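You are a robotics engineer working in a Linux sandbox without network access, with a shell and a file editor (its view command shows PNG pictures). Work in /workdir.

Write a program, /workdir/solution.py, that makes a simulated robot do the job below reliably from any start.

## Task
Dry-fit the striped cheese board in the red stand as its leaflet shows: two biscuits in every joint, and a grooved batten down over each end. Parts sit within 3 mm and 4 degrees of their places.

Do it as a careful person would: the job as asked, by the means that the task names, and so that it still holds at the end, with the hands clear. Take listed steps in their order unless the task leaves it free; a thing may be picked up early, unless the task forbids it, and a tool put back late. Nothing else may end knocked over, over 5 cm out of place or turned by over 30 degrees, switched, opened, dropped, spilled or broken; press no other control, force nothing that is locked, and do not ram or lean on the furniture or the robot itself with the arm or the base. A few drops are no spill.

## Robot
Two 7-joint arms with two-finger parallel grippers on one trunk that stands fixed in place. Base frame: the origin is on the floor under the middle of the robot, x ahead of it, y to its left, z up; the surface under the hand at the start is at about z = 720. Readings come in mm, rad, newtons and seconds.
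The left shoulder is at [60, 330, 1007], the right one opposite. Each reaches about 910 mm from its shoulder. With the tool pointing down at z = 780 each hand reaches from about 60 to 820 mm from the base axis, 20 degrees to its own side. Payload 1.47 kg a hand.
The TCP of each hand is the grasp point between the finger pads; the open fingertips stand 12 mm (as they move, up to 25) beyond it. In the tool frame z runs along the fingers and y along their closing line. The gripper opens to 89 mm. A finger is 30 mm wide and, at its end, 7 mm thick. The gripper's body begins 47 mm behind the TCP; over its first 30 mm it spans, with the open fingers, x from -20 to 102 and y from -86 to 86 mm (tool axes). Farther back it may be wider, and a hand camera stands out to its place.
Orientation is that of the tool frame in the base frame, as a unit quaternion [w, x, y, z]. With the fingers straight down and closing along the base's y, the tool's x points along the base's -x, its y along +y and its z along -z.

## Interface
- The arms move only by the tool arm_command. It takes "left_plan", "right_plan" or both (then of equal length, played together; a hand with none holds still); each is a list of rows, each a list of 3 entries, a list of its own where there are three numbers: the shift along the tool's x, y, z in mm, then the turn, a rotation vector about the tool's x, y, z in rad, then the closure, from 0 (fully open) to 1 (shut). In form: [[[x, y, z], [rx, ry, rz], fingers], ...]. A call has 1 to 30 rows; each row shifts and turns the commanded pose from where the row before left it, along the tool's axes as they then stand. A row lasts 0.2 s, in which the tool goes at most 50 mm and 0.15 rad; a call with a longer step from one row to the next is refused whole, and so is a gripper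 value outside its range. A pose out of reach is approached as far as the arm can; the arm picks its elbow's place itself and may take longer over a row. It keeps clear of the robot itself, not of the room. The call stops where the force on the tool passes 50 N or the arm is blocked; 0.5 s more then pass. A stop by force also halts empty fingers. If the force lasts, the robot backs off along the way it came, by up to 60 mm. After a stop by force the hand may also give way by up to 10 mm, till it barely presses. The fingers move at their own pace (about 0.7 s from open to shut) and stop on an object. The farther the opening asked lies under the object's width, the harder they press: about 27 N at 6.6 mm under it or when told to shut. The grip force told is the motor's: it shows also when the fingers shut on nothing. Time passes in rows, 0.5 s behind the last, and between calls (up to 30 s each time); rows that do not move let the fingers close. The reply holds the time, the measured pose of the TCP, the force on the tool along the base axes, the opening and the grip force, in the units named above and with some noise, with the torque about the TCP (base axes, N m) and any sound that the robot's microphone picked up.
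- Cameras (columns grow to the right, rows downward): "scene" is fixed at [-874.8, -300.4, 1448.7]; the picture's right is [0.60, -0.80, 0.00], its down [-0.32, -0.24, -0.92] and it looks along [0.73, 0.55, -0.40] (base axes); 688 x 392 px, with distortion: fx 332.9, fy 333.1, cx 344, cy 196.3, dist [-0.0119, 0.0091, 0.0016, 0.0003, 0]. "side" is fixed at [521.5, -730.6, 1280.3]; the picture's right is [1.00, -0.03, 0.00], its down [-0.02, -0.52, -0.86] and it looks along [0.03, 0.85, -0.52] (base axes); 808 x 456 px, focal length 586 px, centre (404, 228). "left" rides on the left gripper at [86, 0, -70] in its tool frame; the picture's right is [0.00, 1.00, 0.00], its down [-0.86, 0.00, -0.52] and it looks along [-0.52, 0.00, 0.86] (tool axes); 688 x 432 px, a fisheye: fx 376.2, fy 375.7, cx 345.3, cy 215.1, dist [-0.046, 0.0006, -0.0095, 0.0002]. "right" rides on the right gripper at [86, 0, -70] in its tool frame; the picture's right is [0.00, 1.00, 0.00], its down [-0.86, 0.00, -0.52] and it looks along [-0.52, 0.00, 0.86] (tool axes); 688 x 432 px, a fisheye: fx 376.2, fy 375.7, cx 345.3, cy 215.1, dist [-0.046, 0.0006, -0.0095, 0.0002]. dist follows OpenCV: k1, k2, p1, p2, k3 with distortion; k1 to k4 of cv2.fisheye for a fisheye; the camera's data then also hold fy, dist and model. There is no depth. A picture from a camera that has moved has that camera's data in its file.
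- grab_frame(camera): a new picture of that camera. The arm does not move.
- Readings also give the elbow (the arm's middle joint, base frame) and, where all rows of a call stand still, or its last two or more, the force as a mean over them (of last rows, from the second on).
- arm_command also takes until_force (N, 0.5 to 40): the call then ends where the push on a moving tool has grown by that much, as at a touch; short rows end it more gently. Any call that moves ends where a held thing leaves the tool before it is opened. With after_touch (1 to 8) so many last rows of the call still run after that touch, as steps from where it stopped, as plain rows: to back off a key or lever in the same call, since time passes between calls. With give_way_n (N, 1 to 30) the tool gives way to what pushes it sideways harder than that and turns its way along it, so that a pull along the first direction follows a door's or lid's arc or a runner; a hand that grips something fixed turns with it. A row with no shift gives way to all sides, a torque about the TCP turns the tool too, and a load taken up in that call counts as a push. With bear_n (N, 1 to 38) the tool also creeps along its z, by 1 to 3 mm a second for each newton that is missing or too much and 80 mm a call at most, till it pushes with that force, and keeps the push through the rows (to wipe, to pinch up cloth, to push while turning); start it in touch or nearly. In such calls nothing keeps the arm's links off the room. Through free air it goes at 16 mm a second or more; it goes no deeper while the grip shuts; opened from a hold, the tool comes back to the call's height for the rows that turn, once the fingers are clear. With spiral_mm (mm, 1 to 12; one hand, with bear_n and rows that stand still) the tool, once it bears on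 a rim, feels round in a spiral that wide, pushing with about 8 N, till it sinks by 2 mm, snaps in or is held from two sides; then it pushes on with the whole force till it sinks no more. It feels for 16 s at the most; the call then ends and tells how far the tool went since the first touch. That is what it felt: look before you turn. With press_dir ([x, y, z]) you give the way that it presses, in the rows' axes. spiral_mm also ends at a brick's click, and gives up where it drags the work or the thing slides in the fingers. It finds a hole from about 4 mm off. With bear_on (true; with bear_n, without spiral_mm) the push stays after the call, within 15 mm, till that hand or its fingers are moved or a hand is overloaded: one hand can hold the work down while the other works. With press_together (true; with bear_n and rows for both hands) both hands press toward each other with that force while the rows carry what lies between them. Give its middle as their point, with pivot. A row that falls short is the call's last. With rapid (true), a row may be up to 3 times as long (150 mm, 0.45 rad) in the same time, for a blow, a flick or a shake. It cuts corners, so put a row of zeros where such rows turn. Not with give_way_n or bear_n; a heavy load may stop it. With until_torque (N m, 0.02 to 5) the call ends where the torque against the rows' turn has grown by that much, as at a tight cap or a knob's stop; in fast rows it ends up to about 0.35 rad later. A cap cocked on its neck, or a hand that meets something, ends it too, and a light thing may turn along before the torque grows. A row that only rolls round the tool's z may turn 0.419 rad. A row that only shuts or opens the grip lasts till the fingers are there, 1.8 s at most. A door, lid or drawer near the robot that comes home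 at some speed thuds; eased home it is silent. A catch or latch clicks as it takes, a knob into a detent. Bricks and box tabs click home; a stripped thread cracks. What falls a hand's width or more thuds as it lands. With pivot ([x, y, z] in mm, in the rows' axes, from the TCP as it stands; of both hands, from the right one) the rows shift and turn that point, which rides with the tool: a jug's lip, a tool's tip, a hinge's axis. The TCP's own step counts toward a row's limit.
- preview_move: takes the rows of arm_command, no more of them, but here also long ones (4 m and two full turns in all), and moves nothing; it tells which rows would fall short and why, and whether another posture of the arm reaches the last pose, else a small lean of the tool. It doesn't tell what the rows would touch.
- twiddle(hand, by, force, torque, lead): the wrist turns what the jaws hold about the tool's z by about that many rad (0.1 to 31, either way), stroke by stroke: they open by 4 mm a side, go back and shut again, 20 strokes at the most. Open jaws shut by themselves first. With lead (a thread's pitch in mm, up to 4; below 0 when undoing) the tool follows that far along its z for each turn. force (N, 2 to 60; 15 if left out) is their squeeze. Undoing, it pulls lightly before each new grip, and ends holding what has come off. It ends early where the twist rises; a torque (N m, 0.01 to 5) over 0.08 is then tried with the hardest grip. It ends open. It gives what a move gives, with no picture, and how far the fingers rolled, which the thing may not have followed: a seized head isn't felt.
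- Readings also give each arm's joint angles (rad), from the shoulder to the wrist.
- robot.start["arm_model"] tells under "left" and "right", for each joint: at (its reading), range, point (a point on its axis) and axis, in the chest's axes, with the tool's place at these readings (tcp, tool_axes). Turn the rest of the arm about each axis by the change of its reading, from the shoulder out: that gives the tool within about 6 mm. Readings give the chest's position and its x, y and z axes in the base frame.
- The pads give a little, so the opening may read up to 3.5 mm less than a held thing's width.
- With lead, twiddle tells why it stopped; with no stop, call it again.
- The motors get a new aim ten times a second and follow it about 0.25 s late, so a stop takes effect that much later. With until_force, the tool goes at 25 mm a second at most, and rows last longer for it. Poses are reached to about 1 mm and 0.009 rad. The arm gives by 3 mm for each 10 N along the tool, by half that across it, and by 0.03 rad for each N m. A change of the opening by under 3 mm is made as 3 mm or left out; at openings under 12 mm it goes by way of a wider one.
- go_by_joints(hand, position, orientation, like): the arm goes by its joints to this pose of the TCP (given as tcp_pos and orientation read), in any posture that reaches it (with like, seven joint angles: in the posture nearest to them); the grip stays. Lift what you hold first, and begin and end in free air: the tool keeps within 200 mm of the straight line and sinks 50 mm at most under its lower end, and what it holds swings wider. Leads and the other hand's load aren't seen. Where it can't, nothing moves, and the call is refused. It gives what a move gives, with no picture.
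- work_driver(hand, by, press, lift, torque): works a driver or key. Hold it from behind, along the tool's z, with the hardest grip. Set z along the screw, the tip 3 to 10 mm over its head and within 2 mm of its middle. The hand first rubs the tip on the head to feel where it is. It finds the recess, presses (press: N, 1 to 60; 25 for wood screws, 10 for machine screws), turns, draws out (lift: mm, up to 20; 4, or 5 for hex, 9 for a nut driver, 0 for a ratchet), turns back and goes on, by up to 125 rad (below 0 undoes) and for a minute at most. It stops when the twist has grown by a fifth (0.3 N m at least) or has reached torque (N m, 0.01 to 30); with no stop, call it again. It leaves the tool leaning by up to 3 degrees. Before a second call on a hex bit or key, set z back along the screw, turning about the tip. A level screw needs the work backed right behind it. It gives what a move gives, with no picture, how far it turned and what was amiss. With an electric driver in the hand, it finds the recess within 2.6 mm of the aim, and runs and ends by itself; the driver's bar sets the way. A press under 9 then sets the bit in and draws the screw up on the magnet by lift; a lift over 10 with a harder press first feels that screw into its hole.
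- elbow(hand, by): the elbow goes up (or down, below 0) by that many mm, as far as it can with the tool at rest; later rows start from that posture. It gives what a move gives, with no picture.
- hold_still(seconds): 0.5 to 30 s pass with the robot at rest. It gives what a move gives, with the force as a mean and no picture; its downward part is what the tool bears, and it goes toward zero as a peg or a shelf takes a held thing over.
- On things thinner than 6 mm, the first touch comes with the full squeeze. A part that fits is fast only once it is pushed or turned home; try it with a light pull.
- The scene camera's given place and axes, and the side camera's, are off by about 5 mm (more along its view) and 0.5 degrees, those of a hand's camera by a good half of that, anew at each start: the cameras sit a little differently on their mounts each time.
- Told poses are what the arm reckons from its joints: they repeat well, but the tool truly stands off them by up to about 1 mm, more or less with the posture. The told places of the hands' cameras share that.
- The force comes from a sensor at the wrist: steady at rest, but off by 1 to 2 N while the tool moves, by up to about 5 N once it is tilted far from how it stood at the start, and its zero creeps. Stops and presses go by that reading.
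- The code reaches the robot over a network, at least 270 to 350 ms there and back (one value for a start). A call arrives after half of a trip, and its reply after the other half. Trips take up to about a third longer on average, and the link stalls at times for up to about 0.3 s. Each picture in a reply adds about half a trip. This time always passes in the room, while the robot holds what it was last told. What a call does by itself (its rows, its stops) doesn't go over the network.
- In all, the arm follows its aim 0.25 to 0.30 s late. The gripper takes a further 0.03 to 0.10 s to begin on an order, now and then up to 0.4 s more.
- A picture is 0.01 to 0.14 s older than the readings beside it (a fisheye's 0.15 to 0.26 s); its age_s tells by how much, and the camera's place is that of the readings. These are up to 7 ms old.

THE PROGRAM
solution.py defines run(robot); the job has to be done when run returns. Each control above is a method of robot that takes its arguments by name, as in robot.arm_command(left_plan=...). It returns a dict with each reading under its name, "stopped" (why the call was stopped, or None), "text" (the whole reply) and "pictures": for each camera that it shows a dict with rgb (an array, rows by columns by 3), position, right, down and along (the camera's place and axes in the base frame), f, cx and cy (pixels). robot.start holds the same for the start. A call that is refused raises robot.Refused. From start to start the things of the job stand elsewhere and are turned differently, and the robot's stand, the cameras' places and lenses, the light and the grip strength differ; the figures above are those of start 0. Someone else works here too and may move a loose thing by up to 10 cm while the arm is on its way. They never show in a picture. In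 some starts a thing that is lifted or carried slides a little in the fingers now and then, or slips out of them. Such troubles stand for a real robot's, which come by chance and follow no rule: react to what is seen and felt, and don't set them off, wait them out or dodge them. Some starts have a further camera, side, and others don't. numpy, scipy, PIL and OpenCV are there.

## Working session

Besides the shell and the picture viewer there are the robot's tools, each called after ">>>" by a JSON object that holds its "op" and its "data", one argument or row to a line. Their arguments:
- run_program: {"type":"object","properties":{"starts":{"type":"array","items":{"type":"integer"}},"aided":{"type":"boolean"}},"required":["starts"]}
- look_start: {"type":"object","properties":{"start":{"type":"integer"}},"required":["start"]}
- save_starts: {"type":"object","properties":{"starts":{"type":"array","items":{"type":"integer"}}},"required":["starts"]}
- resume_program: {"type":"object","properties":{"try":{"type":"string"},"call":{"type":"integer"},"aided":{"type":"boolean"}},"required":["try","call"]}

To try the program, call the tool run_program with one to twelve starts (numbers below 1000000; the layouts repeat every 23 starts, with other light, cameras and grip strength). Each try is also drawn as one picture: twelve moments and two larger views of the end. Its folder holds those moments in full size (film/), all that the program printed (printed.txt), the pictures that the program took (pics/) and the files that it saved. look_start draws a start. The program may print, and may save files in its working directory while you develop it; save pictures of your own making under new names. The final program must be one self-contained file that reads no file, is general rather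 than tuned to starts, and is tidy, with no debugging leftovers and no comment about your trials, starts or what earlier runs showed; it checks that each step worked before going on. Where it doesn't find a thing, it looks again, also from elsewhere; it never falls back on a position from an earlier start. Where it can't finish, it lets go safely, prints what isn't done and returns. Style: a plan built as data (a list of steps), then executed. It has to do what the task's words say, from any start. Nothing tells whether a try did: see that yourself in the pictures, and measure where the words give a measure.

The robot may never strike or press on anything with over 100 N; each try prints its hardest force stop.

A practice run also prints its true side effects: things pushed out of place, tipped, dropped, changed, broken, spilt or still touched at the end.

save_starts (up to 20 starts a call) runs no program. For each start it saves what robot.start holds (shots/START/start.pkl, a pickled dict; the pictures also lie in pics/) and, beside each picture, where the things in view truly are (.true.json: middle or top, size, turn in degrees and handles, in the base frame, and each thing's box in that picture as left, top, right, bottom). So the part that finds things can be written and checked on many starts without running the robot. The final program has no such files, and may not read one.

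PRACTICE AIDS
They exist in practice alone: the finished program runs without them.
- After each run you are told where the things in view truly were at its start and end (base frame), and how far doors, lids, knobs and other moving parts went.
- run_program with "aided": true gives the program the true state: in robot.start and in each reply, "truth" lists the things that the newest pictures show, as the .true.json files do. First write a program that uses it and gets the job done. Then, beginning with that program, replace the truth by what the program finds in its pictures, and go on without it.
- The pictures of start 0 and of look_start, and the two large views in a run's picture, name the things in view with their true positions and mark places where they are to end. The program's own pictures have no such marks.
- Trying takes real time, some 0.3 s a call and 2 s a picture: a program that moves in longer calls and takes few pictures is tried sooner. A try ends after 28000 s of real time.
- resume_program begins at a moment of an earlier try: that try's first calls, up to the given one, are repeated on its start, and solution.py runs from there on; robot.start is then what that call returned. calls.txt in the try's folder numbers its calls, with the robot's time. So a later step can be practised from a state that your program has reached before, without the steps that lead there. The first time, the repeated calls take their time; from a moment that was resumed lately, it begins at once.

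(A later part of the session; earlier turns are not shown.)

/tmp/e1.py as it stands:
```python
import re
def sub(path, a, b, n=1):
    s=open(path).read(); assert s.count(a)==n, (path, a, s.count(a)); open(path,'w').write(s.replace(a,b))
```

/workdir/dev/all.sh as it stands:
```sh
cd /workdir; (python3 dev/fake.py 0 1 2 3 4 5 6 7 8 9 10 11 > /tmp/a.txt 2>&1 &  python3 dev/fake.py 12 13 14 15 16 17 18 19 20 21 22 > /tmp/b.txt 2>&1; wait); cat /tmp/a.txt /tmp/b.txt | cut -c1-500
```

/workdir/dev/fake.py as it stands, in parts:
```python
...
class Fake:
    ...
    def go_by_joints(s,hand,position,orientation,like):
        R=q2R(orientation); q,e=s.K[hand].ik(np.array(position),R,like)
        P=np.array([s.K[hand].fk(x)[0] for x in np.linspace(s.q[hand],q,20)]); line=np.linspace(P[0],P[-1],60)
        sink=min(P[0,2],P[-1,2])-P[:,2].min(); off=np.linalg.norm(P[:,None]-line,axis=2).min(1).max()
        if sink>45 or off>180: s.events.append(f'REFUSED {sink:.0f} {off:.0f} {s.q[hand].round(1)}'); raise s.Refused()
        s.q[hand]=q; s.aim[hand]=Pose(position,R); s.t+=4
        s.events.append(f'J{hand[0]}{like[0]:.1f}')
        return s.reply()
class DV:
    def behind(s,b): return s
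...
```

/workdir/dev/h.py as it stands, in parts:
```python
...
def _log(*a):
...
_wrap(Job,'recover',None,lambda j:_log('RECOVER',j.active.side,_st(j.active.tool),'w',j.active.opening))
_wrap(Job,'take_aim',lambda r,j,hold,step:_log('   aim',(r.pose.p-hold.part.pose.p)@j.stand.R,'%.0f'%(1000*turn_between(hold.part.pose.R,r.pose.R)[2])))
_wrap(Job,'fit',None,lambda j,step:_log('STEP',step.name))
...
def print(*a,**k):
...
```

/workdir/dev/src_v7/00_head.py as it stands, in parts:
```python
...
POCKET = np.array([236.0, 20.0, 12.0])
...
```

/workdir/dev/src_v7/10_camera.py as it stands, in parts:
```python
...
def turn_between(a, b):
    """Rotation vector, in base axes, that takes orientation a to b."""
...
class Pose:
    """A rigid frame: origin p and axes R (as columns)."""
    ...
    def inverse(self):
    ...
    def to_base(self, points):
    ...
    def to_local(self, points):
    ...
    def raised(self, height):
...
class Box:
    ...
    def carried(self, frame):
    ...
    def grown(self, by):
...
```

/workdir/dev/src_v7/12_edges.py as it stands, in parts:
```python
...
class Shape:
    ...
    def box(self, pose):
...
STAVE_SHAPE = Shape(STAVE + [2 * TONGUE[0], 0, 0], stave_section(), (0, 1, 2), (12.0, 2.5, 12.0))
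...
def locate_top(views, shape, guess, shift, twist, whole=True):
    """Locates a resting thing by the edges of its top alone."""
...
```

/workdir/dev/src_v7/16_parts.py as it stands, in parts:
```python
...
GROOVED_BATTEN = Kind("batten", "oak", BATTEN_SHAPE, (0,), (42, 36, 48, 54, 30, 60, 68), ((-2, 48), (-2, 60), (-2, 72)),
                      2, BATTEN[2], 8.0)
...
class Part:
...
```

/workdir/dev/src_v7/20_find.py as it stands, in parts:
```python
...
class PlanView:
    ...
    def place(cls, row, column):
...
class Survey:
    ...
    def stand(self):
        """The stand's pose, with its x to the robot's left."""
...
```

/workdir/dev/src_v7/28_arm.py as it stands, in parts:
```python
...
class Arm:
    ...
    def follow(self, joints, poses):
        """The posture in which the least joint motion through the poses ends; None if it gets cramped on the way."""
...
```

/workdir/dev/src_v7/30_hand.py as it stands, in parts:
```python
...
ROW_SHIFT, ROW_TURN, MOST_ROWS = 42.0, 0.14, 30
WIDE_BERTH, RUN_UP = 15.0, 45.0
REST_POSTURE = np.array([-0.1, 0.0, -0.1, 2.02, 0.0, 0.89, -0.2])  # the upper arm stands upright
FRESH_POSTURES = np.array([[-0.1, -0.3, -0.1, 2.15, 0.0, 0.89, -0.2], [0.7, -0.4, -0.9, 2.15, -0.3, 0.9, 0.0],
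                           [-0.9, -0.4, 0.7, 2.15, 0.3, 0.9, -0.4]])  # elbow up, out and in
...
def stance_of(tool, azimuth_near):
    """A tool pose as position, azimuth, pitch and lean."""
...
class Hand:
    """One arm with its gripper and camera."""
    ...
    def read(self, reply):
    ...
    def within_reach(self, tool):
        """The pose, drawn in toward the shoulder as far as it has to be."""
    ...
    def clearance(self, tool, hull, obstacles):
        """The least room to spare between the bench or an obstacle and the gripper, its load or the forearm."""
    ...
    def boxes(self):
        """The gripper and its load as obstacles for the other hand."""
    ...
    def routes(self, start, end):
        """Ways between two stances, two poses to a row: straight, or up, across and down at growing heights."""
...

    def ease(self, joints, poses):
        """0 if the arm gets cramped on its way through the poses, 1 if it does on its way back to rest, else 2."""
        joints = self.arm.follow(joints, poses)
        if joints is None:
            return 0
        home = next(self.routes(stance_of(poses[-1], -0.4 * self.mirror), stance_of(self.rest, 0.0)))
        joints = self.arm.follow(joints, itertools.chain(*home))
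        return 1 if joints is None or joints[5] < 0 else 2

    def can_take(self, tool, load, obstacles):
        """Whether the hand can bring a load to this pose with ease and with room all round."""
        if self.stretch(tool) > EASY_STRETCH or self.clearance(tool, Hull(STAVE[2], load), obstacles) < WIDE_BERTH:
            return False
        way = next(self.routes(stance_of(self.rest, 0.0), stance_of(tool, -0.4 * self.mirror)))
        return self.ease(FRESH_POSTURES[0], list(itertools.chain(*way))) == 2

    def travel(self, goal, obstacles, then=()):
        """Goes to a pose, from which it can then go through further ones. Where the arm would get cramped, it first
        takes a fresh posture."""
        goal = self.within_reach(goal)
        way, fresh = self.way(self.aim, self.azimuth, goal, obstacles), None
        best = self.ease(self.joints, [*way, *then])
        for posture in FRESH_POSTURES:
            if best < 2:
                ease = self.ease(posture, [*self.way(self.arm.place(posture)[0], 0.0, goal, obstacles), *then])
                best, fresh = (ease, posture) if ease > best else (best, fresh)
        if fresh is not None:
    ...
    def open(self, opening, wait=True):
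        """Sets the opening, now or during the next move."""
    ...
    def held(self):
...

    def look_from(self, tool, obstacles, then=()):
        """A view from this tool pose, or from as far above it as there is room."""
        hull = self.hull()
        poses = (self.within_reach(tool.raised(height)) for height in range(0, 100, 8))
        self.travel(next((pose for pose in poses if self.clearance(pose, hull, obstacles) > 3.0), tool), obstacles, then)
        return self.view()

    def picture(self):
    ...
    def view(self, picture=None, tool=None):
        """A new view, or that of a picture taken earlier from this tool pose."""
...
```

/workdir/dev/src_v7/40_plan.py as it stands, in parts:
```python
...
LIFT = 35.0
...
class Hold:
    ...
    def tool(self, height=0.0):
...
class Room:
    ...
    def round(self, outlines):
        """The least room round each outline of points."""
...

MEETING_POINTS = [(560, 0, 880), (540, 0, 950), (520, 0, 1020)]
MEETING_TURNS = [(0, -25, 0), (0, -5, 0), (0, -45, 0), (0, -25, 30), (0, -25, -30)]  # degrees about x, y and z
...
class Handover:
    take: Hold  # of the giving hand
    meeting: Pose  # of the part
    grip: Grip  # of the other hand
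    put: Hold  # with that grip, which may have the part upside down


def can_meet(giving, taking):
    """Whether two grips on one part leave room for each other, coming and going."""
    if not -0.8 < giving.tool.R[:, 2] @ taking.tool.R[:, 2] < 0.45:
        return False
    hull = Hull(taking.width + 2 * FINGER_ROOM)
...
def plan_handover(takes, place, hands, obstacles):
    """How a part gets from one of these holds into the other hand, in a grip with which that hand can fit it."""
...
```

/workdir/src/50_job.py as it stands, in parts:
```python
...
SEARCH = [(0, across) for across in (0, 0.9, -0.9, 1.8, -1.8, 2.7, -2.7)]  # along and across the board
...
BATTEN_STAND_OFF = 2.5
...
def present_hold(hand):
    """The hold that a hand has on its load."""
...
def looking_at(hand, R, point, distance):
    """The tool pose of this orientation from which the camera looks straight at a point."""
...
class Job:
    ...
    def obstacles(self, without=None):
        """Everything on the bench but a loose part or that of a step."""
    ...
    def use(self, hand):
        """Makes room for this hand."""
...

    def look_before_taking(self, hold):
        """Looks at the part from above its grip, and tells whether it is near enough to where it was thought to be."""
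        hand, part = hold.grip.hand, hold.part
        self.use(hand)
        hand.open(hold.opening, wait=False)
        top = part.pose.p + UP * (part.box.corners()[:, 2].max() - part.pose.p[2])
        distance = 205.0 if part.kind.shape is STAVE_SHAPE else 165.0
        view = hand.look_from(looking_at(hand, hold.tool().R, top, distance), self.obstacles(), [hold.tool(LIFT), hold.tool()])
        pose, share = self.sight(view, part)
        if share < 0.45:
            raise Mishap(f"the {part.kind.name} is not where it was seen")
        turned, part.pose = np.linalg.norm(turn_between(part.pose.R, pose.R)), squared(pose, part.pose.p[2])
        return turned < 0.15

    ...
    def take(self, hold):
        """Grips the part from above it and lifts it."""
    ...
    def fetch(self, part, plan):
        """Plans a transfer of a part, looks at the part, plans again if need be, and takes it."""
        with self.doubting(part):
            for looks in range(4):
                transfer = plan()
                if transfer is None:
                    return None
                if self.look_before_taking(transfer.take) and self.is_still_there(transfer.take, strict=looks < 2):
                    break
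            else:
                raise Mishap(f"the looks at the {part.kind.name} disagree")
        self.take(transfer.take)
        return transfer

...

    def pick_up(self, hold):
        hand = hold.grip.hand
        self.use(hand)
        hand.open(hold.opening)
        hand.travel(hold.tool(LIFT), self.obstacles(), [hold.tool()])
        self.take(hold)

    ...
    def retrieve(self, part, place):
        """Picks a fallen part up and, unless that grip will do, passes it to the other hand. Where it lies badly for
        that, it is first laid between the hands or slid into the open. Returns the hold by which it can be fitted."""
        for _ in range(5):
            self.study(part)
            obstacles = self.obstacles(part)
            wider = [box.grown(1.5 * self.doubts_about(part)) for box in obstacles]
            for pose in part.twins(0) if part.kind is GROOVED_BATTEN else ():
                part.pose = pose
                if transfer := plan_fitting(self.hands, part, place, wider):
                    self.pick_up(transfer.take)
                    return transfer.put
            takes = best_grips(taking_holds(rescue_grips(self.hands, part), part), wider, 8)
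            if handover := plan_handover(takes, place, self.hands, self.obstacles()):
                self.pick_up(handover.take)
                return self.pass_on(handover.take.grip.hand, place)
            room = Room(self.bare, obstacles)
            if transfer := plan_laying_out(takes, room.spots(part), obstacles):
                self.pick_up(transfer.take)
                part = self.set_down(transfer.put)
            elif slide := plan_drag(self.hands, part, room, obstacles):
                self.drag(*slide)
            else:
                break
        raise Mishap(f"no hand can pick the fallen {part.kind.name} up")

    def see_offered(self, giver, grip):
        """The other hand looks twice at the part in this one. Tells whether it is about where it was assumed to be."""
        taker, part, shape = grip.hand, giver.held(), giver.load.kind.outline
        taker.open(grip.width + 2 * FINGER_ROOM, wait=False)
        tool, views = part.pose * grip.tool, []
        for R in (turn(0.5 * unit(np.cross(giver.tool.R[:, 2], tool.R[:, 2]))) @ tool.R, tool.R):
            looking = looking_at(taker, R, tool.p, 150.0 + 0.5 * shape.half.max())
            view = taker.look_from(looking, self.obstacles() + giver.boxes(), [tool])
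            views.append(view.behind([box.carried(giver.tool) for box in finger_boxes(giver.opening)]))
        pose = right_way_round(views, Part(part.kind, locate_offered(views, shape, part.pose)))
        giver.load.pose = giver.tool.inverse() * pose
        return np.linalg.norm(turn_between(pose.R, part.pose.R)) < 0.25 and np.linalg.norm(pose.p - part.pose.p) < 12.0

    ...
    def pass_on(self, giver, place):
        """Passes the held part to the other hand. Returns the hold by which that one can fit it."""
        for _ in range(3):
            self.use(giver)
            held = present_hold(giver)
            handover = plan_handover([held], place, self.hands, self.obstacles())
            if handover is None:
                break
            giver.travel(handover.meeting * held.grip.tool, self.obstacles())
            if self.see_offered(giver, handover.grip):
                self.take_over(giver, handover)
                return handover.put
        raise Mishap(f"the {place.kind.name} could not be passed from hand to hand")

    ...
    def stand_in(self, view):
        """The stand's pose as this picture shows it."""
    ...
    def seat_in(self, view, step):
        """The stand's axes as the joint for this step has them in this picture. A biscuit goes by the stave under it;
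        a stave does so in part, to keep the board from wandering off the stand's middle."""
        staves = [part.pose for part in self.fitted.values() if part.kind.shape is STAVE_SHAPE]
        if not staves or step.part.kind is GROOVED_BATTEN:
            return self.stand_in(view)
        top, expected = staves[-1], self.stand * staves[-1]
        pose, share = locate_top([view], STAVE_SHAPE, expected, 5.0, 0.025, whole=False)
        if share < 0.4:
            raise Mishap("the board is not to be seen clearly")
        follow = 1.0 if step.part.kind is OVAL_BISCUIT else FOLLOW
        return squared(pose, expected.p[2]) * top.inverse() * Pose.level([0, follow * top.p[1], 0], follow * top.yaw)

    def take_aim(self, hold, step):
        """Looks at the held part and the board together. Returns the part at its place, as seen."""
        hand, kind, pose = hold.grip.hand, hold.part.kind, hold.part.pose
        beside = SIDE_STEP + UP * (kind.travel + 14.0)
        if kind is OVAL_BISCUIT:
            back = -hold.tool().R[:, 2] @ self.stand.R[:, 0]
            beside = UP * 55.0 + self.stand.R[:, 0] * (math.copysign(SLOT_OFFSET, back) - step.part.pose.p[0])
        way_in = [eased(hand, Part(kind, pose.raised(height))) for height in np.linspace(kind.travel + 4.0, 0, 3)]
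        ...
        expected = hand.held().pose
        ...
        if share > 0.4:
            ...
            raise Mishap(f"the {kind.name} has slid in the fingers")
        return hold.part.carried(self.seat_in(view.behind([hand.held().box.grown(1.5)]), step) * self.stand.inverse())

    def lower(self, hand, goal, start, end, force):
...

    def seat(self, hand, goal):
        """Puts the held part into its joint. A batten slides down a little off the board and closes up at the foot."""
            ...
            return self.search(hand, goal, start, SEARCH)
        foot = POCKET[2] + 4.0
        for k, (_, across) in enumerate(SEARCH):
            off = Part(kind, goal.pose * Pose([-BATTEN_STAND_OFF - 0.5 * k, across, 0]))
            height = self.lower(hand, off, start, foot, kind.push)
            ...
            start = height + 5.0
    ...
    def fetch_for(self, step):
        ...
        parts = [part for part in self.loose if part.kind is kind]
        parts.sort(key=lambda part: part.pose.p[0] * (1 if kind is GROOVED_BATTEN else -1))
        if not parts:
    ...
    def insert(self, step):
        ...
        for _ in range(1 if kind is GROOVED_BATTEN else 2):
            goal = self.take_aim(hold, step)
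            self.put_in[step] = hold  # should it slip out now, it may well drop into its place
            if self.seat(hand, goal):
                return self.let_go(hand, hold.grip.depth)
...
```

```bash
cd /workdir && python3 - <<'E'
exec(open('/tmp/e1.py').read())
p='src/30_hand.py'
sub(p,'''    def ease(self, joints, poses):
        """0 if the arm gets cramped on its way through the poses, 1 if it does on its way back to rest, else 2."""
        joints = self.arm.follow(joints, poses)
        if joints is None:
            return 0
        home = next(self.routes(stance_of(poses[-1], -0.4 * self.mirror), stance_of(self.rest, 0.0)))
        joints = self.arm.follow(joints, itertools.chain(*home))
        return 1 if joints is None or joints[5] < 0 else 2
''','''    def straight(self, start, goal):
        """The poses on the straight way between two."""
        legs = next(self.routes(*(stance_of(end, -0.4 * self.mirror) for end in (start, goal))))
        return [*itertools.chain(*legs), goal]

    def ease(self, joints, *legs):
        """1 for each leg of poses that the arm gets through uncramped, and 1 more if it would get back to rest from there."""
        ease = 0
        for poses in legs:
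            joints = self.arm.follow(joints, poses)
            if joints is None:
                break
            at_rest = self.arm.follow(joints, self.straight(poses[-1], self.rest))
            ease += 1 if at_rest is None or at_rest[5] < 0 else 2
        return ease
''')
sub(p,'''        way = next(self.routes(stance_of(self.rest, 0.0), stance_of(tool, -0.4 * self.mirror)))
        return self.ease(FRESH_POSTURES[0], list(itertools.chain(*way))) == 2

    def travel(self, goal, obstacles, then=()):
        """Goes to a pose, from which it can then go through further ones. Where the arm would get cramped, it first
        takes a fresh posture."""
        goal = self.within_reach(goal)
        way, fresh = self.way(self.aim, self.azimuth, goal, obstacles), None
        best = self.ease(self.joints, [*way, *then])
        for posture in FRESH_POSTURES:
            if best < 2:
                ease = self.ease(posture, [*self.way(self.arm.place(posture)[0], 0.0, goal, obstacles), *then])
''','''        return self.ease(FRESH_POSTURES[0], self.straight(self.rest, tool)) == 2

    def travel(self, goal, obstacles, then=(), carry=None):
        """Goes to a pose, from which it can then go through further ones, and carry a load on to a last one. Where
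        the arm would get cramped, it first takes a fresh posture."""
        goal = self.within_reach(goal)
        way, fresh = self.way(self.aim, self.azimuth, goal, obstacles), None
        onward = [self.straight(then[-1], carry)] if carry else []
        best = self.ease(self.joints, [*way, *then], *onward)
        for posture in FRESH_POSTURES:
            if best < 2 + 2 * len(onward):
                ease = self.ease(posture, [*self.way(self.arm.place(posture)[0], 0.0, goal, obstacles), *then], *onward)
''')
sub(p,'''    def look_from(self, tool, obstacles, then=()):''','''    def look_from(self, tool, obstacles, then=(), carry=None):''')
sub(p,'''        self.travel(next((pose for pose in poses if self.clearance(pose, hull, obstacles) > 3.0), tool), obstacles, then)
''','''        self.travel(next((pose for pose in poses if self.clearance(pose, hull, obstacles) > 3.0), tool), obstacles, then, carry)
''')
p='src/40_plan.py'
sub(p,"MEETING_POINTS = [(560, 0, 880), (540, 0, 950), (520, 0, 1020)]","MEETING_POINTS = [(580, 0, 790), (580, 0, 830), (560, 0, 880), (540, 0, 950), (520, 0, 1020)]")
sub(p,'''    put: Hold  # with that grip, which may have the part upside down
''','''    put: Hold  # with that grip, which may have the part upside down

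    @property
    def offering(self):
        """The giving hand's tool pose."""
        return self.meeting * self.take.grip.tool
''')
p='src/50_job.py'
sub(p,'''    def look_before_taking(self, hold):
        """Looks at the part from above its grip, and tells whether it is near enough to where it was thought to be."""
        hand, part = hold.grip.hand, hold.part
''','''    def look_before_taking(self, transfer):
        """Looks at the part from above its grip, and tells whether it is near enough to where it was thought to be."""
        hold, hand, part = transfer.take, transfer.take.grip.hand, transfer.take.part
''')
sub(p,'''        view = hand.look_from(looking_at(hand, hold.tool().R, top, distance), self.obstacles(), [hold.tool(LIFT), hold.tool()])
''','''        view = hand.look_from(looking_at(hand, hold.tool().R, top, distance), self.obstacles(),
                              [hold.tool(LIFT), hold.tool()], transfer.put.tool())
''')
sub(p,"if self.look_before_taking(transfer.take) and","if self.look_before_taking(transfer) and")
sub(p,'''    def pick_up(self, hold):
        hand = hold.grip.hand
        self.use(hand)
        hand.open(hold.opening)
        hand.travel(hold.tool(LIFT), self.obstacles(), [hold.tool()])
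''','''    def pick_up(self, hold, carry):
        hand = hold.grip.hand
        self.use(hand)
        hand.open(hold.opening)
        hand.travel(hold.tool(LIFT), self.obstacles(), [hold.tool()], carry)
''')
sub(p,"self.pick_up(transfer.take)","self.pick_up(transfer.take, transfer.put.tool())",2)
sub(p,"self.pick_up(handover.take)","self.pick_up(handover.take, handover.offering)")
sub(p,'''    def see_offered(self, giver, grip):
        """The other hand looks twice at the part in this one. Tells whether it is about where it was assumed to be."""
        taker, part, shape''','''    def see_offered(self, giver, handover):
        """The other hand looks twice at the part in this one. Tells whether it is about where it was assumed to be."""
        grip = handover.grip
        taker, part, shape''')
sub(p,"view = taker.look_from(looking, self.obstacles() + giver.boxes(), [tool])","view = taker.look_from(looking, self.obstacles() + giver.boxes(), [tool], handover.put.tool())")
sub(p,'''            held = present_hold(giver)
            handover = plan_handover([held], place, self.hands, self.obstacles())
''','''            handover = plan_handover([present_hold(giver)], place, self.hands, self.obstacles())
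''')
sub(p,"giver.travel(handover.meeting * held.grip.tool, self.obstacles())","giver.travel(handover.offering, self.obstacles())")
sub(p,"if self.see_offered(giver, handover.grip):","if self.see_offered(giver, handover):")
# batten aim
sub(p,'''        """The stand's axes as the joint for this step has them in this picture. A biscuit goes by the stave under it;
        a stave does so in part, to keep the board from wandering off the stand's middle."""
        staves = [part.pose for part in self.fitted.values() if part.kind.shape is STAVE_SHAPE]
        if not staves or step.part.kind is GROOVED_BATTEN:
            return self.stand_in(view)
        top, expected = staves[-1], self.stand * staves[-1]
        pose, share = locate_top([view], STAVE_SHAPE, expected, 5.0, 0.025, whole=False)
''','''        """The stand's axes as the joint for this step has them in this picture. A biscuit goes by the stave under it;
        other parts do so in part, to keep the board from wandering off the stand's middle."""
        staves = [part.pose for part in self.fitted.values() if part.kind.shape is STAVE_SHAPE]
        if not staves:
            return self.stand_in(view)
        top, expected = staves[-1], self.stand * staves[-1]
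        along = 14.0 if step.part.kind is GROOVED_BATTEN else 5.0
        pose, share = locate_top([view], STAVE_SHAPE, expected, (along, 5.0, 5.0), 0.025, whole=False)
''')
sub(p,'''        """Looks at the held part and the board together. Returns the part at its place, as seen."""''','''        """Looks at the held part and the board together. Returns the part at its place, as seen, and how far the board
        overhangs that place: along the board, a batten goes by the stand."""''')
sub(p,'''        return hold.part.carried(self.seat_in(view.behind([hand.held().box.grown(1.5)]), step) * self.stand.inverse())
''','''        view, in_stand = view.behind([hand.held().box.grown(1.5)]), self.stand.inverse() * pose
        goal = self.seat_in(view, step) * in_stand
        overhang = goal.to_local(self.stand_in(view).to_base(in_stand.p))[0] if kind is GROOVED_BATTEN else 0.0
        return Part(kind, goal * Pose([overhang, 0, 0])), overhang
''')
sub(p,"    def seat(self, hand, goal):","    def seat(self, hand, goal, overhang):")
sub(p,'''        foot = POCKET[2] + 4.0
        for k, (_, across) in enumerate(SEARCH):
            off = Part(kind, goal.pose * Pose([-BATTEN_STAND_OFF - 0.5 * k, across, 0]))''','''        foot, stand_off = POCKET[2] + 4.0, max(BATTEN_STAND_OFF, overhang + 1.0)
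        for k, (_, across) in enumerate(SEARCH):
            off = Part(kind, goal.pose * Pose([-stand_off - 0.5 * k, across, 0]))''')
sub(p,'''            goal = self.take_aim(hold, step)''','''            goal, overhang = self.take_aim(hold, step)''')
sub(p,"if self.seat(hand, goal):","if self.seat(hand, goal, overhang):")
sub(p,"parts.sort(key=lambda part: part.pose.p[0] * (1 if kind is GROOVED_BATTEN else -1))","parts.sort(key=lambda part: part.pose.p[0] * (-1 if kind.shape is STAVE_SHAPE else 1))")
p='dev/h.py'
sub(p,"_log('   aim',(r.pose.p-hold.part.pose.p)@j.stand.R,'%.0f'%(1000*turn_between(hold.part.pose.R,r.pose.R)[2]))","_log('   aim',(r[0].pose.p-hold.part.pose.p)@j.stand.R,'%.0f'%(1000*turn_between(hold.part.pose.R,r[0].pose.R)[2]),'over %.1f'%r[1])")
p='dev/fake.py'
sub(p,"s.events.append(f'J{hand[0]}{like[0]:.1f}')","s.events.append(f'J{hand[0]}{like[0]:.1f}'+'*'*(s.width[hand]>0))")
E
dev/build.sh && time bash dev/all.sh | grep -v "^The board is dry"
```

```text
0 t 481 cpu 7 Jl-0.1 Jl-0.1 Pbat[570.   0.]-119
1 t 475 cpu 7 Jr-0.1 Jl-0.1 Jl0.7 Pbat[570.   0.]-119
2 t 490 cpu 6 Jl-0.1 Jl-0.1 Jl-0.1 Pbat[570.  40.]59
Traceback (most recent call last):
  File "/workdir/dev/fake.py", line 75, in <module>
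    r=Fake((LAY+int(os.environ.get('SHIFT',0)))%23); t=time.time(); run(r); print(LAY,'t %d cpu %d'%(r.t,time.time()-t),' '.join(r.events),flush=True)
                                                                    ~~~^^^
  File "sol", line 2226, in run
  File "/workdir/dev/fake.py", line 67, in fit
    def fit(j,step): j.hands[0].robot.step=step.name; return _fit(j,step)
                                                             ~~~~^^^^^^^^
  File "sol", line 2209, in fit
  File "sol", line 2195, in insert
  File "sol", line 2081, in take_aim
  File "sol", line 1277, in look_from
  File "sol", line 1214, in travel
  File "sol", line 1236, in take_posture
  File "/workdir/dev/fake.py", line 43, in go_by_joints
    s.events.append(f'J{hand[0]}{like[0]:.1f}'+'*'*(s.width[hand]>0))
                                               ~~~^^~~~~~~~~~~~~~~~~
TypeError: can't multiply sequence by non-int of type 'numpy.bool'
12 t 481 cpu 7 Jl-0.1 Pbat[570.  -0.]-119
13 t 478 cpu 7 Jl-0.1 Jr0.7 Pbat[570.   0.]-119
14 t 482 cpu 7 Jl-0.1 Pbat[570.  -0.]-119
15 t 473 cpu 6 Pche[530. 210.]90 Pbat[570.  30.]59
16 t 476 cpu 6 Jl-0.1 Pbat[570.  40.]60
Traceback (most recent call last):
  File "/workdir/dev/fake.py", line 75, in <module>
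    r=Fake((LAY+int(os.environ.get('SHIFT',0)))%23); t=time.time(); run(r); print(LAY,'t %d cpu %d'%(r.t,time.time()-t),' '.join(r.events),flush=True)
                                                                    ~~~^^^
  File "sol", line 2226, in run
  File "/workdir/dev/fake.py", line 67, in fit
    def fit(j,step): j.hands[0].robot.step=step.name; return _fit(j,step)
                                                             ~~~~^^^^^^^^
  File "sol", line 2209, in fit
  File "sol", line 2195, in insert
  File "sol", line 2081, in take_aim
  File "sol", line 1277, in look_from
  File "sol", line 1214, in travel
  File "sol", line 1236, in take_posture
  File "/workdir/dev/fake.py", line 43, in go_by_joints
    s.events.append(f'J{hand[0]}{like[0]:.1f}'+'*'*(s.width[hand]>0))
                                               ~~~^^~~~~~~~~~~~~~~~~
TypeError: can't multiply sequence by non-int of type 'numpy.bool'
real	0m42.519s
user	1m8.687s
sys	0m0.859s
```

```bash
cd /workdir && sed -i "s/'\*'\*(s.width\[hand\]>0))/('*'+s.step[:22].replace(' ','_'))*bool(s.width[hand]>0))/" dev/fake.py && time bash dev/all.sh | grep -v "^The board is dry"
```

```text
0 t 481 cpu 7 Jl-0.1 Jl-0.1 Pbat[570.   0.]-119
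1 t 475 cpu 7 Jr-0.1 Jl-0.1 Jl0.7 Pbat[570.   0.]-119
2 t 490 cpu 7 Jl-0.1 Jl-0.1 Jl-0.1 Pbat[570.  40.]59
3 t 474 cpu 7 Jr-0.1 Jl-0.1*stave_5,_the_plain_wal Pbat[570.  20.]-119
4 t 477 cpu 6 Jr-0.1 Jl-0.1 Pbat[570.  40.]59
5 t 475 cpu 7 Jl0.7 Pbat[570.   0.]-119
6 t 482 cpu 7 Jl-0.1 Jr-0.1*right_biscuit_of_joint Pbat[570.   0.]-119
7 t 480 cpu 6 Jl-0.1 Jr-0.1 Pbat[570.  40.]59
8 t 495 cpu 7 Jl-0.1 Jr-0.1*right_biscuit_of_joint Jl-0.1 Pbat[570. -50.]-119
9 t 460 cpu 7 Pbat[570.  -0.]-119
10 t 502 cpu 8 Pche[600. -30.]60 Jl-0.1 Jr-0.1 Jl-0.1 Jr-0.1 Pbat[570.  -0.]-119
11 t 448 cpu 7 Jr-0.1 Jr-0.1*left_batten Pbat[570.  -0.]-119
12 t 481 cpu 7 Jl-0.1 Pbat[570.  -0.]-119
13 t 478 cpu 7 Jl-0.1 Jr0.7 Pbat[570.   0.]-119
14 t 482 cpu 7 Jl-0.1 Pbat[570.  -0.]-119
15 t 473 cpu 6 Pche[530. 210.]90 Pbat[570.  30.]59
16 t 476 cpu 6 Jl-0.1 Pbat[570.  40.]60
17 t 488 cpu 7 Jl0.7 Pbat[570.  10.]-119 Jl-0.1*left_batten
18 t 477 cpu 6 Jl0.7 Pbat[570.  -0.]-119
19 t 574 cpu 9 Jl-0.1 REFUSED 0 256 [-0.8  0.8  1.3  1.3  2.3 -1.4 -2.8] Jl-0.1 Jl-0.1*stave_4,_the_maple_sta Pbis[640.  -0.]179 Jl-0.1*left_biscuit_of_joint_ Jr-0.1 Jr-0.1*right_biscuit_of_joint Jl-0.1*stave_5,_the_plain_wal Pbat[610. -80.]90 Pbat[640.   0.]29 Jl-0.1*left_batten
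20 t 475 cpu 7 Jl-0.1 Pbat[570.  10.]-119
21 t 496 cpu 8 Pche[610.  30.]60 Jl-0.1 Pbat[570.   0.]-119
22 t 475 cpu 7 REFUSED 0 257 [-0.8  0.8  1.3  1.3  2.2 -1.4 -2.8] Jr-0.1*left_batten Pbat[570.   0.]-119 Jl-0.1*left_batten
real	1m27.824s
user	2m47.991s
sys	0m1.752s
```

```bash
cd /workdir && python3 - <<'E'
exec(open('/tmp/e1.py').read())
p='src/50_job.py'
sub(p,"parts.sort(key=lambda part: part.pose.p[0] * (-1 if kind.shape is STAVE_SHAPE else 1))","parts.sort(key=lambda part: part.pose.p[0] * (1 if kind is GROOVED_BATTEN else -1))")
p='dev/fake.py'
sub(p,"s.events.append(f'REFUSED {sink:.0f}","s.events.append(f'REFUSED {hand} [{s.step}] {sink:.0f}")
E
time bash dev/all.sh | grep -v "^The board is dry"
```

```text
0 t 488 cpu 7 Jr-0.1*left_biscuit_of_joint_ Jl-0.1 Jl-0.1 Pbat[570.   0.]-119
1 t 471 cpu 7 Jr-0.1 Jl-0.1 Jl0.7 Jr-0.1 Pbat[570.   0.]-119
2 t 497 cpu 7 Jl-0.1 Jr-0.1 Jr-0.1*right_biscuit_of_joint Jl-0.1 Jl-0.1 Pbat[570.  40.]59
3 t 495 cpu 7 Jr-0.1 Jr-0.1*left_biscuit_of_joint_ Jr-0.1 Jl-0.1*stave_5,_the_plain_wal Jr-0.1 Jr-0.1*left_batten Pbat[570.  20.]-119
4 t 486 cpu 6 Jr-0.1 Jr-0.1*right_biscuit_of_joint Jl-0.1 Pbat[570.  40.]59 Jr-0.1
5 t 476 cpu 6 Jl0.7 Jr-0.1 Pbat[570.  -0.]-119
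6 t 489 cpu 7 Jr-0.1 Jl-0.1 Jr-0.1*left_biscuit_of_joint_ Pbat[570.   0.]-119
7 t 479 cpu 6 Jr-0.1*right_biscuit_of_joint Jl-0.1 Pbat[570.  40.]59
8 t 502 cpu 7 Jr-0.1 Jl-0.1 Jr-0.1*left_biscuit_of_joint_ Jl-0.1 Pbat[570. -50.]-119
9 t 466 cpu 6 Jr-0.1 Pbat[570.  -0.]-119
10 t 507 cpu 7 Pche[600. -30.]60 Jl-0.1 Jr-0.1 Jr-0.1 Jl-0.1 Pbat[570.  -0.]-119
11 t 469 cpu 6 Jr-0.1 Jr-0.1*left_biscuit_of_joint_ Jr-0.1 Jr-0.1 Jr-0.1*left_batten Pbat[570.  -0.]-119
12 t 485 cpu 7 Jl-0.1 Jr-0.1 Pbat[570.   0.]-119
13 t 480 cpu 7 Jr-0.1 Jr-0.1*left_biscuit_of_joint_ Pbat[570.  -0.]-119
14 t 495 cpu 7 Jr-0.1 Jr-0.1*left_biscuit_of_joint_ Jl-0.1 Pbat[570.  -0.]-119
15 t 468 cpu 7 Pche[530. 210.]90 Pbat[570.  30.]59
16 t 483 cpu 6 Jr-0.1 Jr-0.1*right_biscuit_of_joint Jl-0.1 Pbat[570.  40.]59
17 t 473 cpu 6 Jr-0.1*left_biscuit_of_joint_ Pbat[570.  10.]-119
18 t 480 cpu 6 Jl0.7 Jr-0.1 Pbat[570.  -0.]-119
19 t 550 cpu 8 Jl-0.1 REFUSED left [stave 2, the maple stave] 0 256 [-0.8  0.8  1.3  1.3  2.3 -1.4 -2.8] Jr-0.1*right_biscuit_of_joint Jr-0.1 Jl-0.1 Jl-0.1*stave_4,_the_maple_sta Jl-0.1*stave_5,_the_plain_wal Pbat[610. -80.]89 Jr-0.1*left_batten Pbat[640.   0.]29 Jl-0.1*left_batten
20 t 482 cpu 7 Jr-0.1*left_biscuit_of_joint_ Jl-0.1 Jl-0.1 Pbat[570.  10.]-119
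21 t 497 cpu 8 Pche[610.  30.]60 Jl-0.1 Jr-0.1 Pbat[570.  -0.]-119
22 t 476 cpu 7 REFUSED left [stave 1, the slotted walnut stave] 0 257 [-0.8  0.8  1.3  1.3  2.2 -1.4 -2.8] Jr-0.1 Pbat[570.   0.]-119 Jl-0.1*left_batten
real	1m25.578s
user	2m43.412s
sys	0m1.788s
```

```bash
cd /workdir && python3 - <<'E'
exec(open('/tmp/e1.py').read())
p='src/30_hand.py'
sub(p,'''        """1 for each leg of poses that the arm gets through uncramped, and 1 more if it would get back to rest from there."""
        ease = 0
        for poses in legs:
            joints = self.arm.follow(joints, poses)
            if joints is None:
                break
            at_rest = self.arm.follow(joints, self.straight(poses[-1], self.rest))
            ease += 1 if at_rest is None or at_rest[5] < 0 else 2
        return ease
''','''        """For each leg of poses that the arm gets through uncramped: whether it would get back to rest from there, too."""
        ease = []
        for poses in legs:
            joints = self.arm.follow(joints, poses)
            if joints is None:
                break
            at_rest = self.arm.follow(joints, self.straight(poses[-1], self.rest))
            ease.append(at_rest is not None and at_rest[5] > 0)
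        return ease
''')
sub(p,"self.straight(self.rest, tool)) == 2","self.straight(self.rest, tool)) == [True]")
sub(p,'''        best = self.ease(self.joints, [*way, *then], *onward)
        for posture in FRESH_POSTURES:
            if best < 2 + 2 * len(onward):
''','''        best = self.ease(self.joints, [*way, *then], *onward)
        for posture in FRESH_POSTURES:
            if best < [self.load is None] * (1 + len(onward)):
''')
E
time bash dev/all.sh | grep -v "^The board is dry"
```

```text
0 t 488 cpu 7 Jr-0.1*left_biscuit_of_joint_ Jl-0.1 Jl-0.1 Pbat[570.   0.]-119
1 t 471 cpu 6 Jr-0.1 Jl-0.1 Jl0.7 Jr-0.1 Pbat[570.   0.]-119
2 t 497 cpu 7 Jl-0.1 Jr-0.1 Jr-0.1*right_biscuit_of_joint Jl-0.1 Jl-0.1 Pbat[570.  40.]59
3 t 495 cpu 8 Jr-0.1 Jr-0.1*left_biscuit_of_joint_ Jr-0.1 Jl-0.1*stave_5,_the_plain_wal Jr-0.1 Jr-0.1*left_batten Pbat[570.  20.]-119
4 t 486 cpu 6 Jr-0.1 Jr-0.1*right_biscuit_of_joint Jl-0.1 Pbat[570.  40.]59 Jr-0.1
5 t 476 cpu 7 Jl0.7 Jr-0.1 Pbat[570.  -0.]-119
6 t 489 cpu 8 Jr-0.1 Jl-0.1 Jr-0.1*left_biscuit_of_joint_ Pbat[570.   0.]-119
7 t 479 cpu 7 Jr-0.1*right_biscuit_of_joint Jl-0.1 Pbat[570.  40.]59
8 t 502 cpu 7 Jr-0.1 Jl-0.1 Jr-0.1*left_biscuit_of_joint_ Jl-0.1 Pbat[570. -50.]-119
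9 t 466 cpu 6 Jr-0.1 Pbat[570.  -0.]-119
10 t 507 cpu 8 Pche[600. -30.]60 Jl-0.1 Jr-0.1 Jr-0.1 Jl-0.1 Pbat[570.  -0.]-119
11 t 469 cpu 7 Jr-0.1 Jr-0.1*left_biscuit_of_joint_ Jr-0.1 Jr-0.1 Jr-0.1*left_batten Pbat[570.  -0.]-119
12 t 485 cpu 7 Jl-0.1 Jr-0.1 Pbat[570.   0.]-119
13 t 480 cpu 6 Jr-0.1 Jr-0.1*left_biscuit_of_joint_ Pbat[570.  -0.]-119
14 t 495 cpu 7 Jr-0.1 Jr-0.1*left_biscuit_of_joint_ Jl-0.1 Pbat[570.  -0.]-119
15 t 468 cpu 7 Pche[530. 210.]90 Pbat[570.  30.]59
16 t 483 cpu 6 Jr-0.1 Jr-0.1*right_biscuit_of_joint Jl-0.1 Pbat[570.  40.]59
17 t 473 cpu 6 Jr-0.1*left_biscuit_of_joint_ Pbat[570.  10.]-119
18 t 480 cpu 7 Jl0.7 Jr-0.1 Pbat[570.  -0.]-119
19 t 542 cpu 10 Jl-0.1*stave_2,_the_maple_sta Jr-0.1*right_biscuit_of_joint Jr-0.1 Jl-0.1*stave_4,_the_maple_sta Jl-0.1*stave_5,_the_plain_wal Pbat[610. -80.]89 Jr-0.1*left_batten Pbat[640.   0.]29 Jl-0.1*left_batten
20 t 482 cpu 7 Jr-0.1*left_biscuit_of_joint_ Jl-0.1 Jl-0.1 Pbat[570.  10.]-119
21 t 497 cpu 8 Pche[610.  30.]60 Jl-0.1 Jr-0.1 Pbat[570.  -0.]-119
22 t 484 cpu 7 Jl-0.1 Jl-0.1*stave_1,_the_slotted_w Jl-0.1 Jr-0.1 Pbat[570.   0.]-119
real	1m29.820s
user	2m51.432s
sys	0m1.680s
```

```bash
cd /workdir && cat > /tmp/patch.py <<'E'
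_e=Hand.ease
def ease(h,joints,*legs):
    r=_e(h,joints,*legs)
    if joints is h.joints and h.load and not r:
        q=joints
        for i,p in enumerate(legs[0]):
            q2=h.arm.follow(q,[p])
            if q2 is None:
                t,pts,_=h.arm.place(q); print(h.robot.step,h.side,i,len(legs[0]),p.p,q,'elbow',pts[3,2]-(pts[0,2]+pts[5,2])/2,'lim',(np.ptp(h.arm.limits,axis=1)/2-np.abs(q-h.arm.limits.mean(1))).round(2)); break
            q=q2
    return r
Hand.ease=ease
E
PATCH="$(cat /tmp/patch.py)" python3 dev/fake.py 0 3 7 13 19 22 | cut -c1-220
```

```text
left biscuit of joint 1 right 19 28 [719.51 -39.57 841.48] [ 0.11  1.24  0.2   0.62 -2.57 -0.83  1.95] elbow 33.05092672383398 lim [2.94 0.82 2.86 0.67 0.49 0.83 1.11]
The board is dry-fitted.
0 t 488 cpu 7 Jr-0.1*left_biscuit_of_joint_ Jl-0.1 Jl-0.1 Pbat[570.   0.]-119
left biscuit of joint 1 right 19 28 [ 717.85 -190.37  841.48] [-0.29  1.2   0.57  0.81 -2.87 -0.86  1.82] elbow 55.586423824617896 lim [2.77 0.86 2.49 0.86 0.18 0.79 1.23]
stave 5, the plain walnut stave left 22 25 [723.93 -67.13 922.24] [-0.34  1.4   1.48  1.27 -0.73  0.89 -0.9 ] elbow 22.289371058826646 lim [2.71 0.66 1.58 1.33 2.33 2.22 2.15]
left batten right 23 37 [ 568.98  -62.33 1145.43] [ 0.29  0.64 -0.11  0.67  0.51  1.93 -1.73] elbow 20.568698201034977 lim [2.76 1.42 2.95 0.73 2.54 1.17 1.33]
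The board is dry-fitted.
3 t 495 cpu 8 Jr-0.1 Jr-0.1*left_biscuit_of_joint_ Jr-0.1 Jl-0.1*stave_5,_the_plain_wal Jr-0.1 Jr-0.1*left_batten Pbat[570.  20.]-119
right biscuit of joint 3 right 7 13 [725.    39.25 915.91] [-0.31  1.32  1.35  1.13 -0.68  1.03 -0.98] elbow 33.1461395164165 lim [2.74 0.74 1.7  1.18 2.37 2.08 2.08]
The board is dry-fitted.
7 t 479 cpu 7 Jr-0.1*right_biscuit_of_joint Jl-0.1 Pbat[570.  40.]59
left biscuit of joint 1 right 19 28 [718.69 -39.6  841.48] [ 0.25  1.21 -0.27  0.72 -2.02 -0.91  1.74] elbow 49.50330926910351 lim [2.81 0.85 2.78 0.77 1.03 0.75 1.31]
The board is dry-fitted.
13 t 480 cpu 7 Jr-0.1 Jr-0.1*left_biscuit_of_joint_ Pbat[570.  -0.]-119
stave 2, the maple stave left 11 20 [726.92  37.17 860.24] [-0.62  1.5   1.42  1.46 -0.91  0.7  -0.79] elbow 26.642316677239478 lim [2.44 0.56 1.63 1.51 2.15 2.36 2.27]
right biscuit of joint 2 right 21 28 [769.69 -71.45 877.84] [-0.5   1.45  1.41  1.2  -0.82  0.85 -0.86] elbow 24.246829812785336 lim [2.55 0.61 1.64 1.25 2.23 2.25 2.19]
stave 4, the maple stave left 15 25 [717.8   98.65 927.14] [-0.04  1.18  0.09  0.62 -2.21 -1.11  1.6 ] elbow 32.64195983007585 lim [3.02 0.88 2.97 0.67 0.84 0.55 1.45]
stave 5, the plain walnut stave left 15 25 [708.78  92.57 961.14] [ 0.02  1.01 -0.07  0.84 -2.04 -1.11  1.53] elbow 66.08356010212788 lim [3.03 1.05 2.99 0.9  1.01 0.55 1.52]
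left batten right 11 18 [634.82   8.97 970.54] [ 1.2   1.12 -1.36  1.02  0.68  1.46  1.17] elbow 29.678393005059434 lim [1.85 0.94 1.7  1.07 2.37 1.65 1.89]
left batten left 6 21 [667.68  49.49 956.77] [ 0.43  0.35  0.03  1.92 -2.58  0.36  2.68] elbow 209.73130374546554 lim [2.62 1.71 3.02 1.23 0.47 2.02 0.38]
The board is dry-fitted.
19 t 542 cpu 9 Jl-0.1*stave_2,_the_maple_sta Jr-0.1*right_biscuit_of_joint Jr-0.1 Jl-0.1*stave_4,_the_maple_sta Jl-0.1*stave_5,_the_plain_wal Pbat[610. -80.]89 Jr-0.1*left_batten Pbat[640.   0.]29 Jl-0.1*left_batten
stave 1, the slotted walnut stave left 7 21 [672.12  78.18 827.24] [-0.32  0.81  0.68  1.63 -2.9  -0.08  2.24] elbow 164.15838218402814 lim [2.73 1.25 2.37 1.53 0.15 1.58 0.81]
The board is dry-fitted.
22 t 484 cpu 7 Jl-0.1 Jl-0.1*stave_1,_the_slotted_w Jl-0.1 Jr-0.1 Pbat[570.   0.]-119
```

```bash
cd /workdir && python3 - <<'E'
exec(open('/tmp/e1.py').read())
p='src/30_hand.py'
sub(p,'''    def straight(self, start, goal):
        """The poses on the straight way between two."""
        legs = next(self.routes(*(stance_of(end, -0.4 * self.mirror) for end in (start, goal))))
        return [*itertools.chain(*legs), goal]
''','''    def straight(self, *poses):
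        """The poses on the straight way from each of these to the next."""
        stances = [stance_of(pose, -0.4 * self.mirror) for pose in poses]
        return [pose for ends in zip(stances, stances[1:]) for leg in next(self.routes(*ends)) for pose in leg]
''')
sub(p,'''        onward = [self.straight(then[-1], carry)] if carry else []
''','''        onward = []
        if carry:
            height = max(then[-1].p[2], carry.p[2]) + CARRY_HEIGHT
            onward.append(self.straight(then[-1], *[end.raised(height - end.p[2]) for end in (then[-1], carry)], carry))
''')
sub(p,"WIDE_BERTH, RUN_UP = 15.0, 45.0","WIDE_BERTH, RUN_UP, CARRY_HEIGHT = 15.0, 45.0, 70.0")
p='src/50_job.py'
sub(p,"[hold.tool(LIFT), hold.tool()], transfer.put.tool())","[hold.tool(LIFT), hold.tool()], transfer.put.tool(transfer.put.lift))")
E
time bash dev/all.sh | grep -v "^The board is dry"
```

```text
0 t 503 cpu 7 Jr-0.1*left_biscuit_of_joint_ Jl-0.1 Jl-0.1 Jl-0.1 Jr-0.9 Pbat[570.   0.]-119
1 t 471 cpu 7 Jr-0.1 Jl-0.1 Jl0.7 Jr-0.1 Pbat[570.   0.]-119
2 t 499 cpu 7 Jl-0.1 Jr-0.1 Jr-0.1 Jl-0.1 Jl-0.1 Jr-0.1 Pbat[570.  40.]59
3 t 494 cpu 8 Jr-0.1 Jr-0.1*left_biscuit_of_joint_ Jr-0.1 Jl0.7 Jr-0.1 Jr-0.1*left_batten Pbat[570.  20.]-119
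4 t 488 cpu 7 Jr-0.1 Jr-0.1 Jr-0.1 Pbat[570.  40.]59 Jl-0.1 Jl-0.1*left_batten
5 t 486 cpu 7 Jr-0.1 Jl0.7 Jr-0.1 Pbat[570.  -0.]-119 Jl-0.1
6 t 490 cpu 7 Jr-0.1 Jr-0.1 Jl-0.1 Jr-0.1 Pbat[570.   0.]-119
7 t 480 cpu 6 Jr-0.1 Jl-0.1 Jr-0.1 Pbat[570.  40.]59
8 t 499 cpu 7 Jr-0.1 Jr-0.1 Jl-0.1 Jl-0.1 Jr-0.1 Pbat[570. -50.]-119
9 t 474 cpu 6 Jr-0.1 Jr-0.1 Pbat[570.  -0.]-119
10 t 505 cpu 8 Pche[600. -30.]60 Jr-0.1 Jr-0.1 Jl0.7 Jr-0.9 Pbat[570.   0.]-119 Jl-0.9
11 t 469 cpu 6 Jr-0.1 Jr-0.1*left_biscuit_of_joint_ Jr-0.1 Jr-0.1 Jr-0.1*left_batten Pbat[570.  -0.]-119
12 t 485 cpu 7 Jr-0.1 Jl-0.1 Jr-0.1 Pbat[570.   0.]-119
13 t 485 cpu 7 Jr-0.1 Jr-0.1*left_biscuit_of_joint_ Jr-0.9 Pbat[570.   0.]-119
14 t 491 cpu 7 Jr-0.1 Jr-0.1 Jl-0.1 Jr-0.1 Pbat[570.  -0.]-119
15 t 479 cpu 7 Pche[530. 210.]90 Jr-0.1 Pbat[570.  30.]59 Jl0.7
16 t 485 cpu 7 Jr-0.1 Jr-0.1 Jr-0.9 Pbat[570.  40.]59 Jl-0.1*left_batten
17 t 483 cpu 7 Jr-0.1*left_biscuit_of_joint_ Jr-0.9 Pbat[570.  10.]-119 Jl-0.9
18 t 485 cpu 7 Jr-0.1 Jr-0.9 Pbat[570.   0.]-119 Jl-0.9
19 t 542 cpu 9 Jl-0.1*stave_2,_the_maple_sta Jr-0.1*right_biscuit_of_joint Jr-0.1 Jl-0.1*stave_4,_the_maple_sta Jl-0.1*stave_5,_the_plain_wal Pbat[610. -80.]89 Jr-0.9 Pbat[640.   0.]29 Jl-0.1*left_batten
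20 t 487 cpu 7 Jr-0.1*left_biscuit_of_joint_ Jl-0.1 Jl-0.1 Jr-0.9 Pbat[570.  10.]-119
21 t 497 cpu 7 Pche[610.  30.]60 Jl-0.1 Jr-0.1 Pbat[570.  -0.]-119
22 t 499 cpu 7 Jl-0.1 Jl-0.1*stave_1,_the_slotted_w Jr-0.1 Jl-0.1 Jl-0.1 Jr-0.9 Pbat[570.   0.]-119
real	1m29.047s
user	2m52.454s
sys	0m1.623s
```

```bash
cd /workdir && python3 - <<'E'
exec(open('/tmp/e1.py').read())
sub('src/30_hand.py',"15.0, 45.0, 70.0","15.0, 45.0, 90.0")
sub('src/50_job.py',"transfer.put.tool(transfer.put.lift))","transfer.put.tool())")
E
time bash dev/all.sh | grep -v "^The board is dry"
```

```text
0 t 498 cpu 7 Jr-0.1*left_biscuit_of_joint_ Jl-0.1 Jl-0.1 Jl-0.1 Pbat[570.   0.]-119
1 t 471 cpu 6 Jr-0.1 Jl-0.1 Jl0.7 Jr-0.1 Pbat[570.   0.]-119
2 t 494 cpu 6 Jl-0.1 Jr-0.1 Jr-0.1 Jl-0.1 Jl-0.1 Pbat[570.  40.]59
3 t 494 cpu 7 Jr-0.1 Jr-0.1*left_biscuit_of_joint_ Jr-0.1 Jl0.7 Jr-0.1 Jr-0.1*left_batten Pbat[570.  20.]-119
4 t 477 cpu 6 Jr-0.1 Jr-0.1 Pbat[570.  40.]59 Jl0.7
5 t 476 cpu 6 Jr-0.1 Jl0.7 Pbat[570.  -0.]-119
6 t 486 cpu 7 Jr-0.1 Jr-0.1 Jl-0.1 Pbat[570.   0.]-119
7 t 475 cpu 6 Jr-0.1 Jl-0.1 Pbat[570.  40.]59
8 t 494 cpu 6 Jr-0.1 Jr-0.1 Jl-0.1 Jl-0.1 Pbat[570. -50.]-119
9 t 469 cpu 6 Jr-0.1 Pbat[570.  -0.]-119
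10 t 495 cpu 7 Pche[600. -30.]60 Jr-0.1 Jr-0.1 Jl0.7 Pbat[570.  -0.]-119
11 t 469 cpu 6 Jr-0.1 Jr-0.1*left_biscuit_of_joint_ Jr-0.1 Jr-0.1 Jr-0.1*left_batten Pbat[570.  -0.]-119
12 t 480 cpu 6 Jr-0.1 Jl-0.1 Pbat[570.   0.]-119
13 t 480 cpu 6 Jr-0.1 Jr-0.1*left_biscuit_of_joint_ Pbat[570.  -0.]-119
14 t 487 cpu 6 Jr-0.1 Jr-0.1 Jl-0.1 Pbat[570.  -0.]-119
15 t 468 cpu 6 Pche[530. 210.]90 Pbat[570.  30.]59
16 t 480 cpu 6 Jr-0.1 Jr-0.1 Pbat[570.  40.]59 Jl0.7
17 t 473 cpu 6 Jr-0.1*left_biscuit_of_joint_ Pbat[570.  10.]-119
18 t 475 cpu 6 Jr-0.1 Pbat[570.  -0.]-119
19 t 543 cpu 8 Jl-0.1*stave_2,_the_maple_sta Jr-0.1*right_biscuit_of_joint Jr-0.1 Jl-0.1*stave_4,_the_maple_sta Jl-0.1*stave_5,_the_plain_wal Pbat[610. -80.]89 Jr-0.1 Pbat[640.   0.]29 Jl-0.1*left_batten
20 t 482 cpu 7 Jr-0.1*left_biscuit_of_joint_ Jl-0.1 Jl-0.1 Pbat[570.  10.]-119
21 t 498 cpu 7 Pche[610.  30.]60 Jl-0.1 Jr-0.1 Pbat[570.  -0.]-119
22 t 494 cpu 7 Jl-0.1 Jl-0.1*stave_1,_the_slotted_w Jr-0.1 Jl-0.1 Jl-0.1 Pbat[570.   0.]-119
real	1m23.546s
user	2m40.410s
sys	0m1.687s
```

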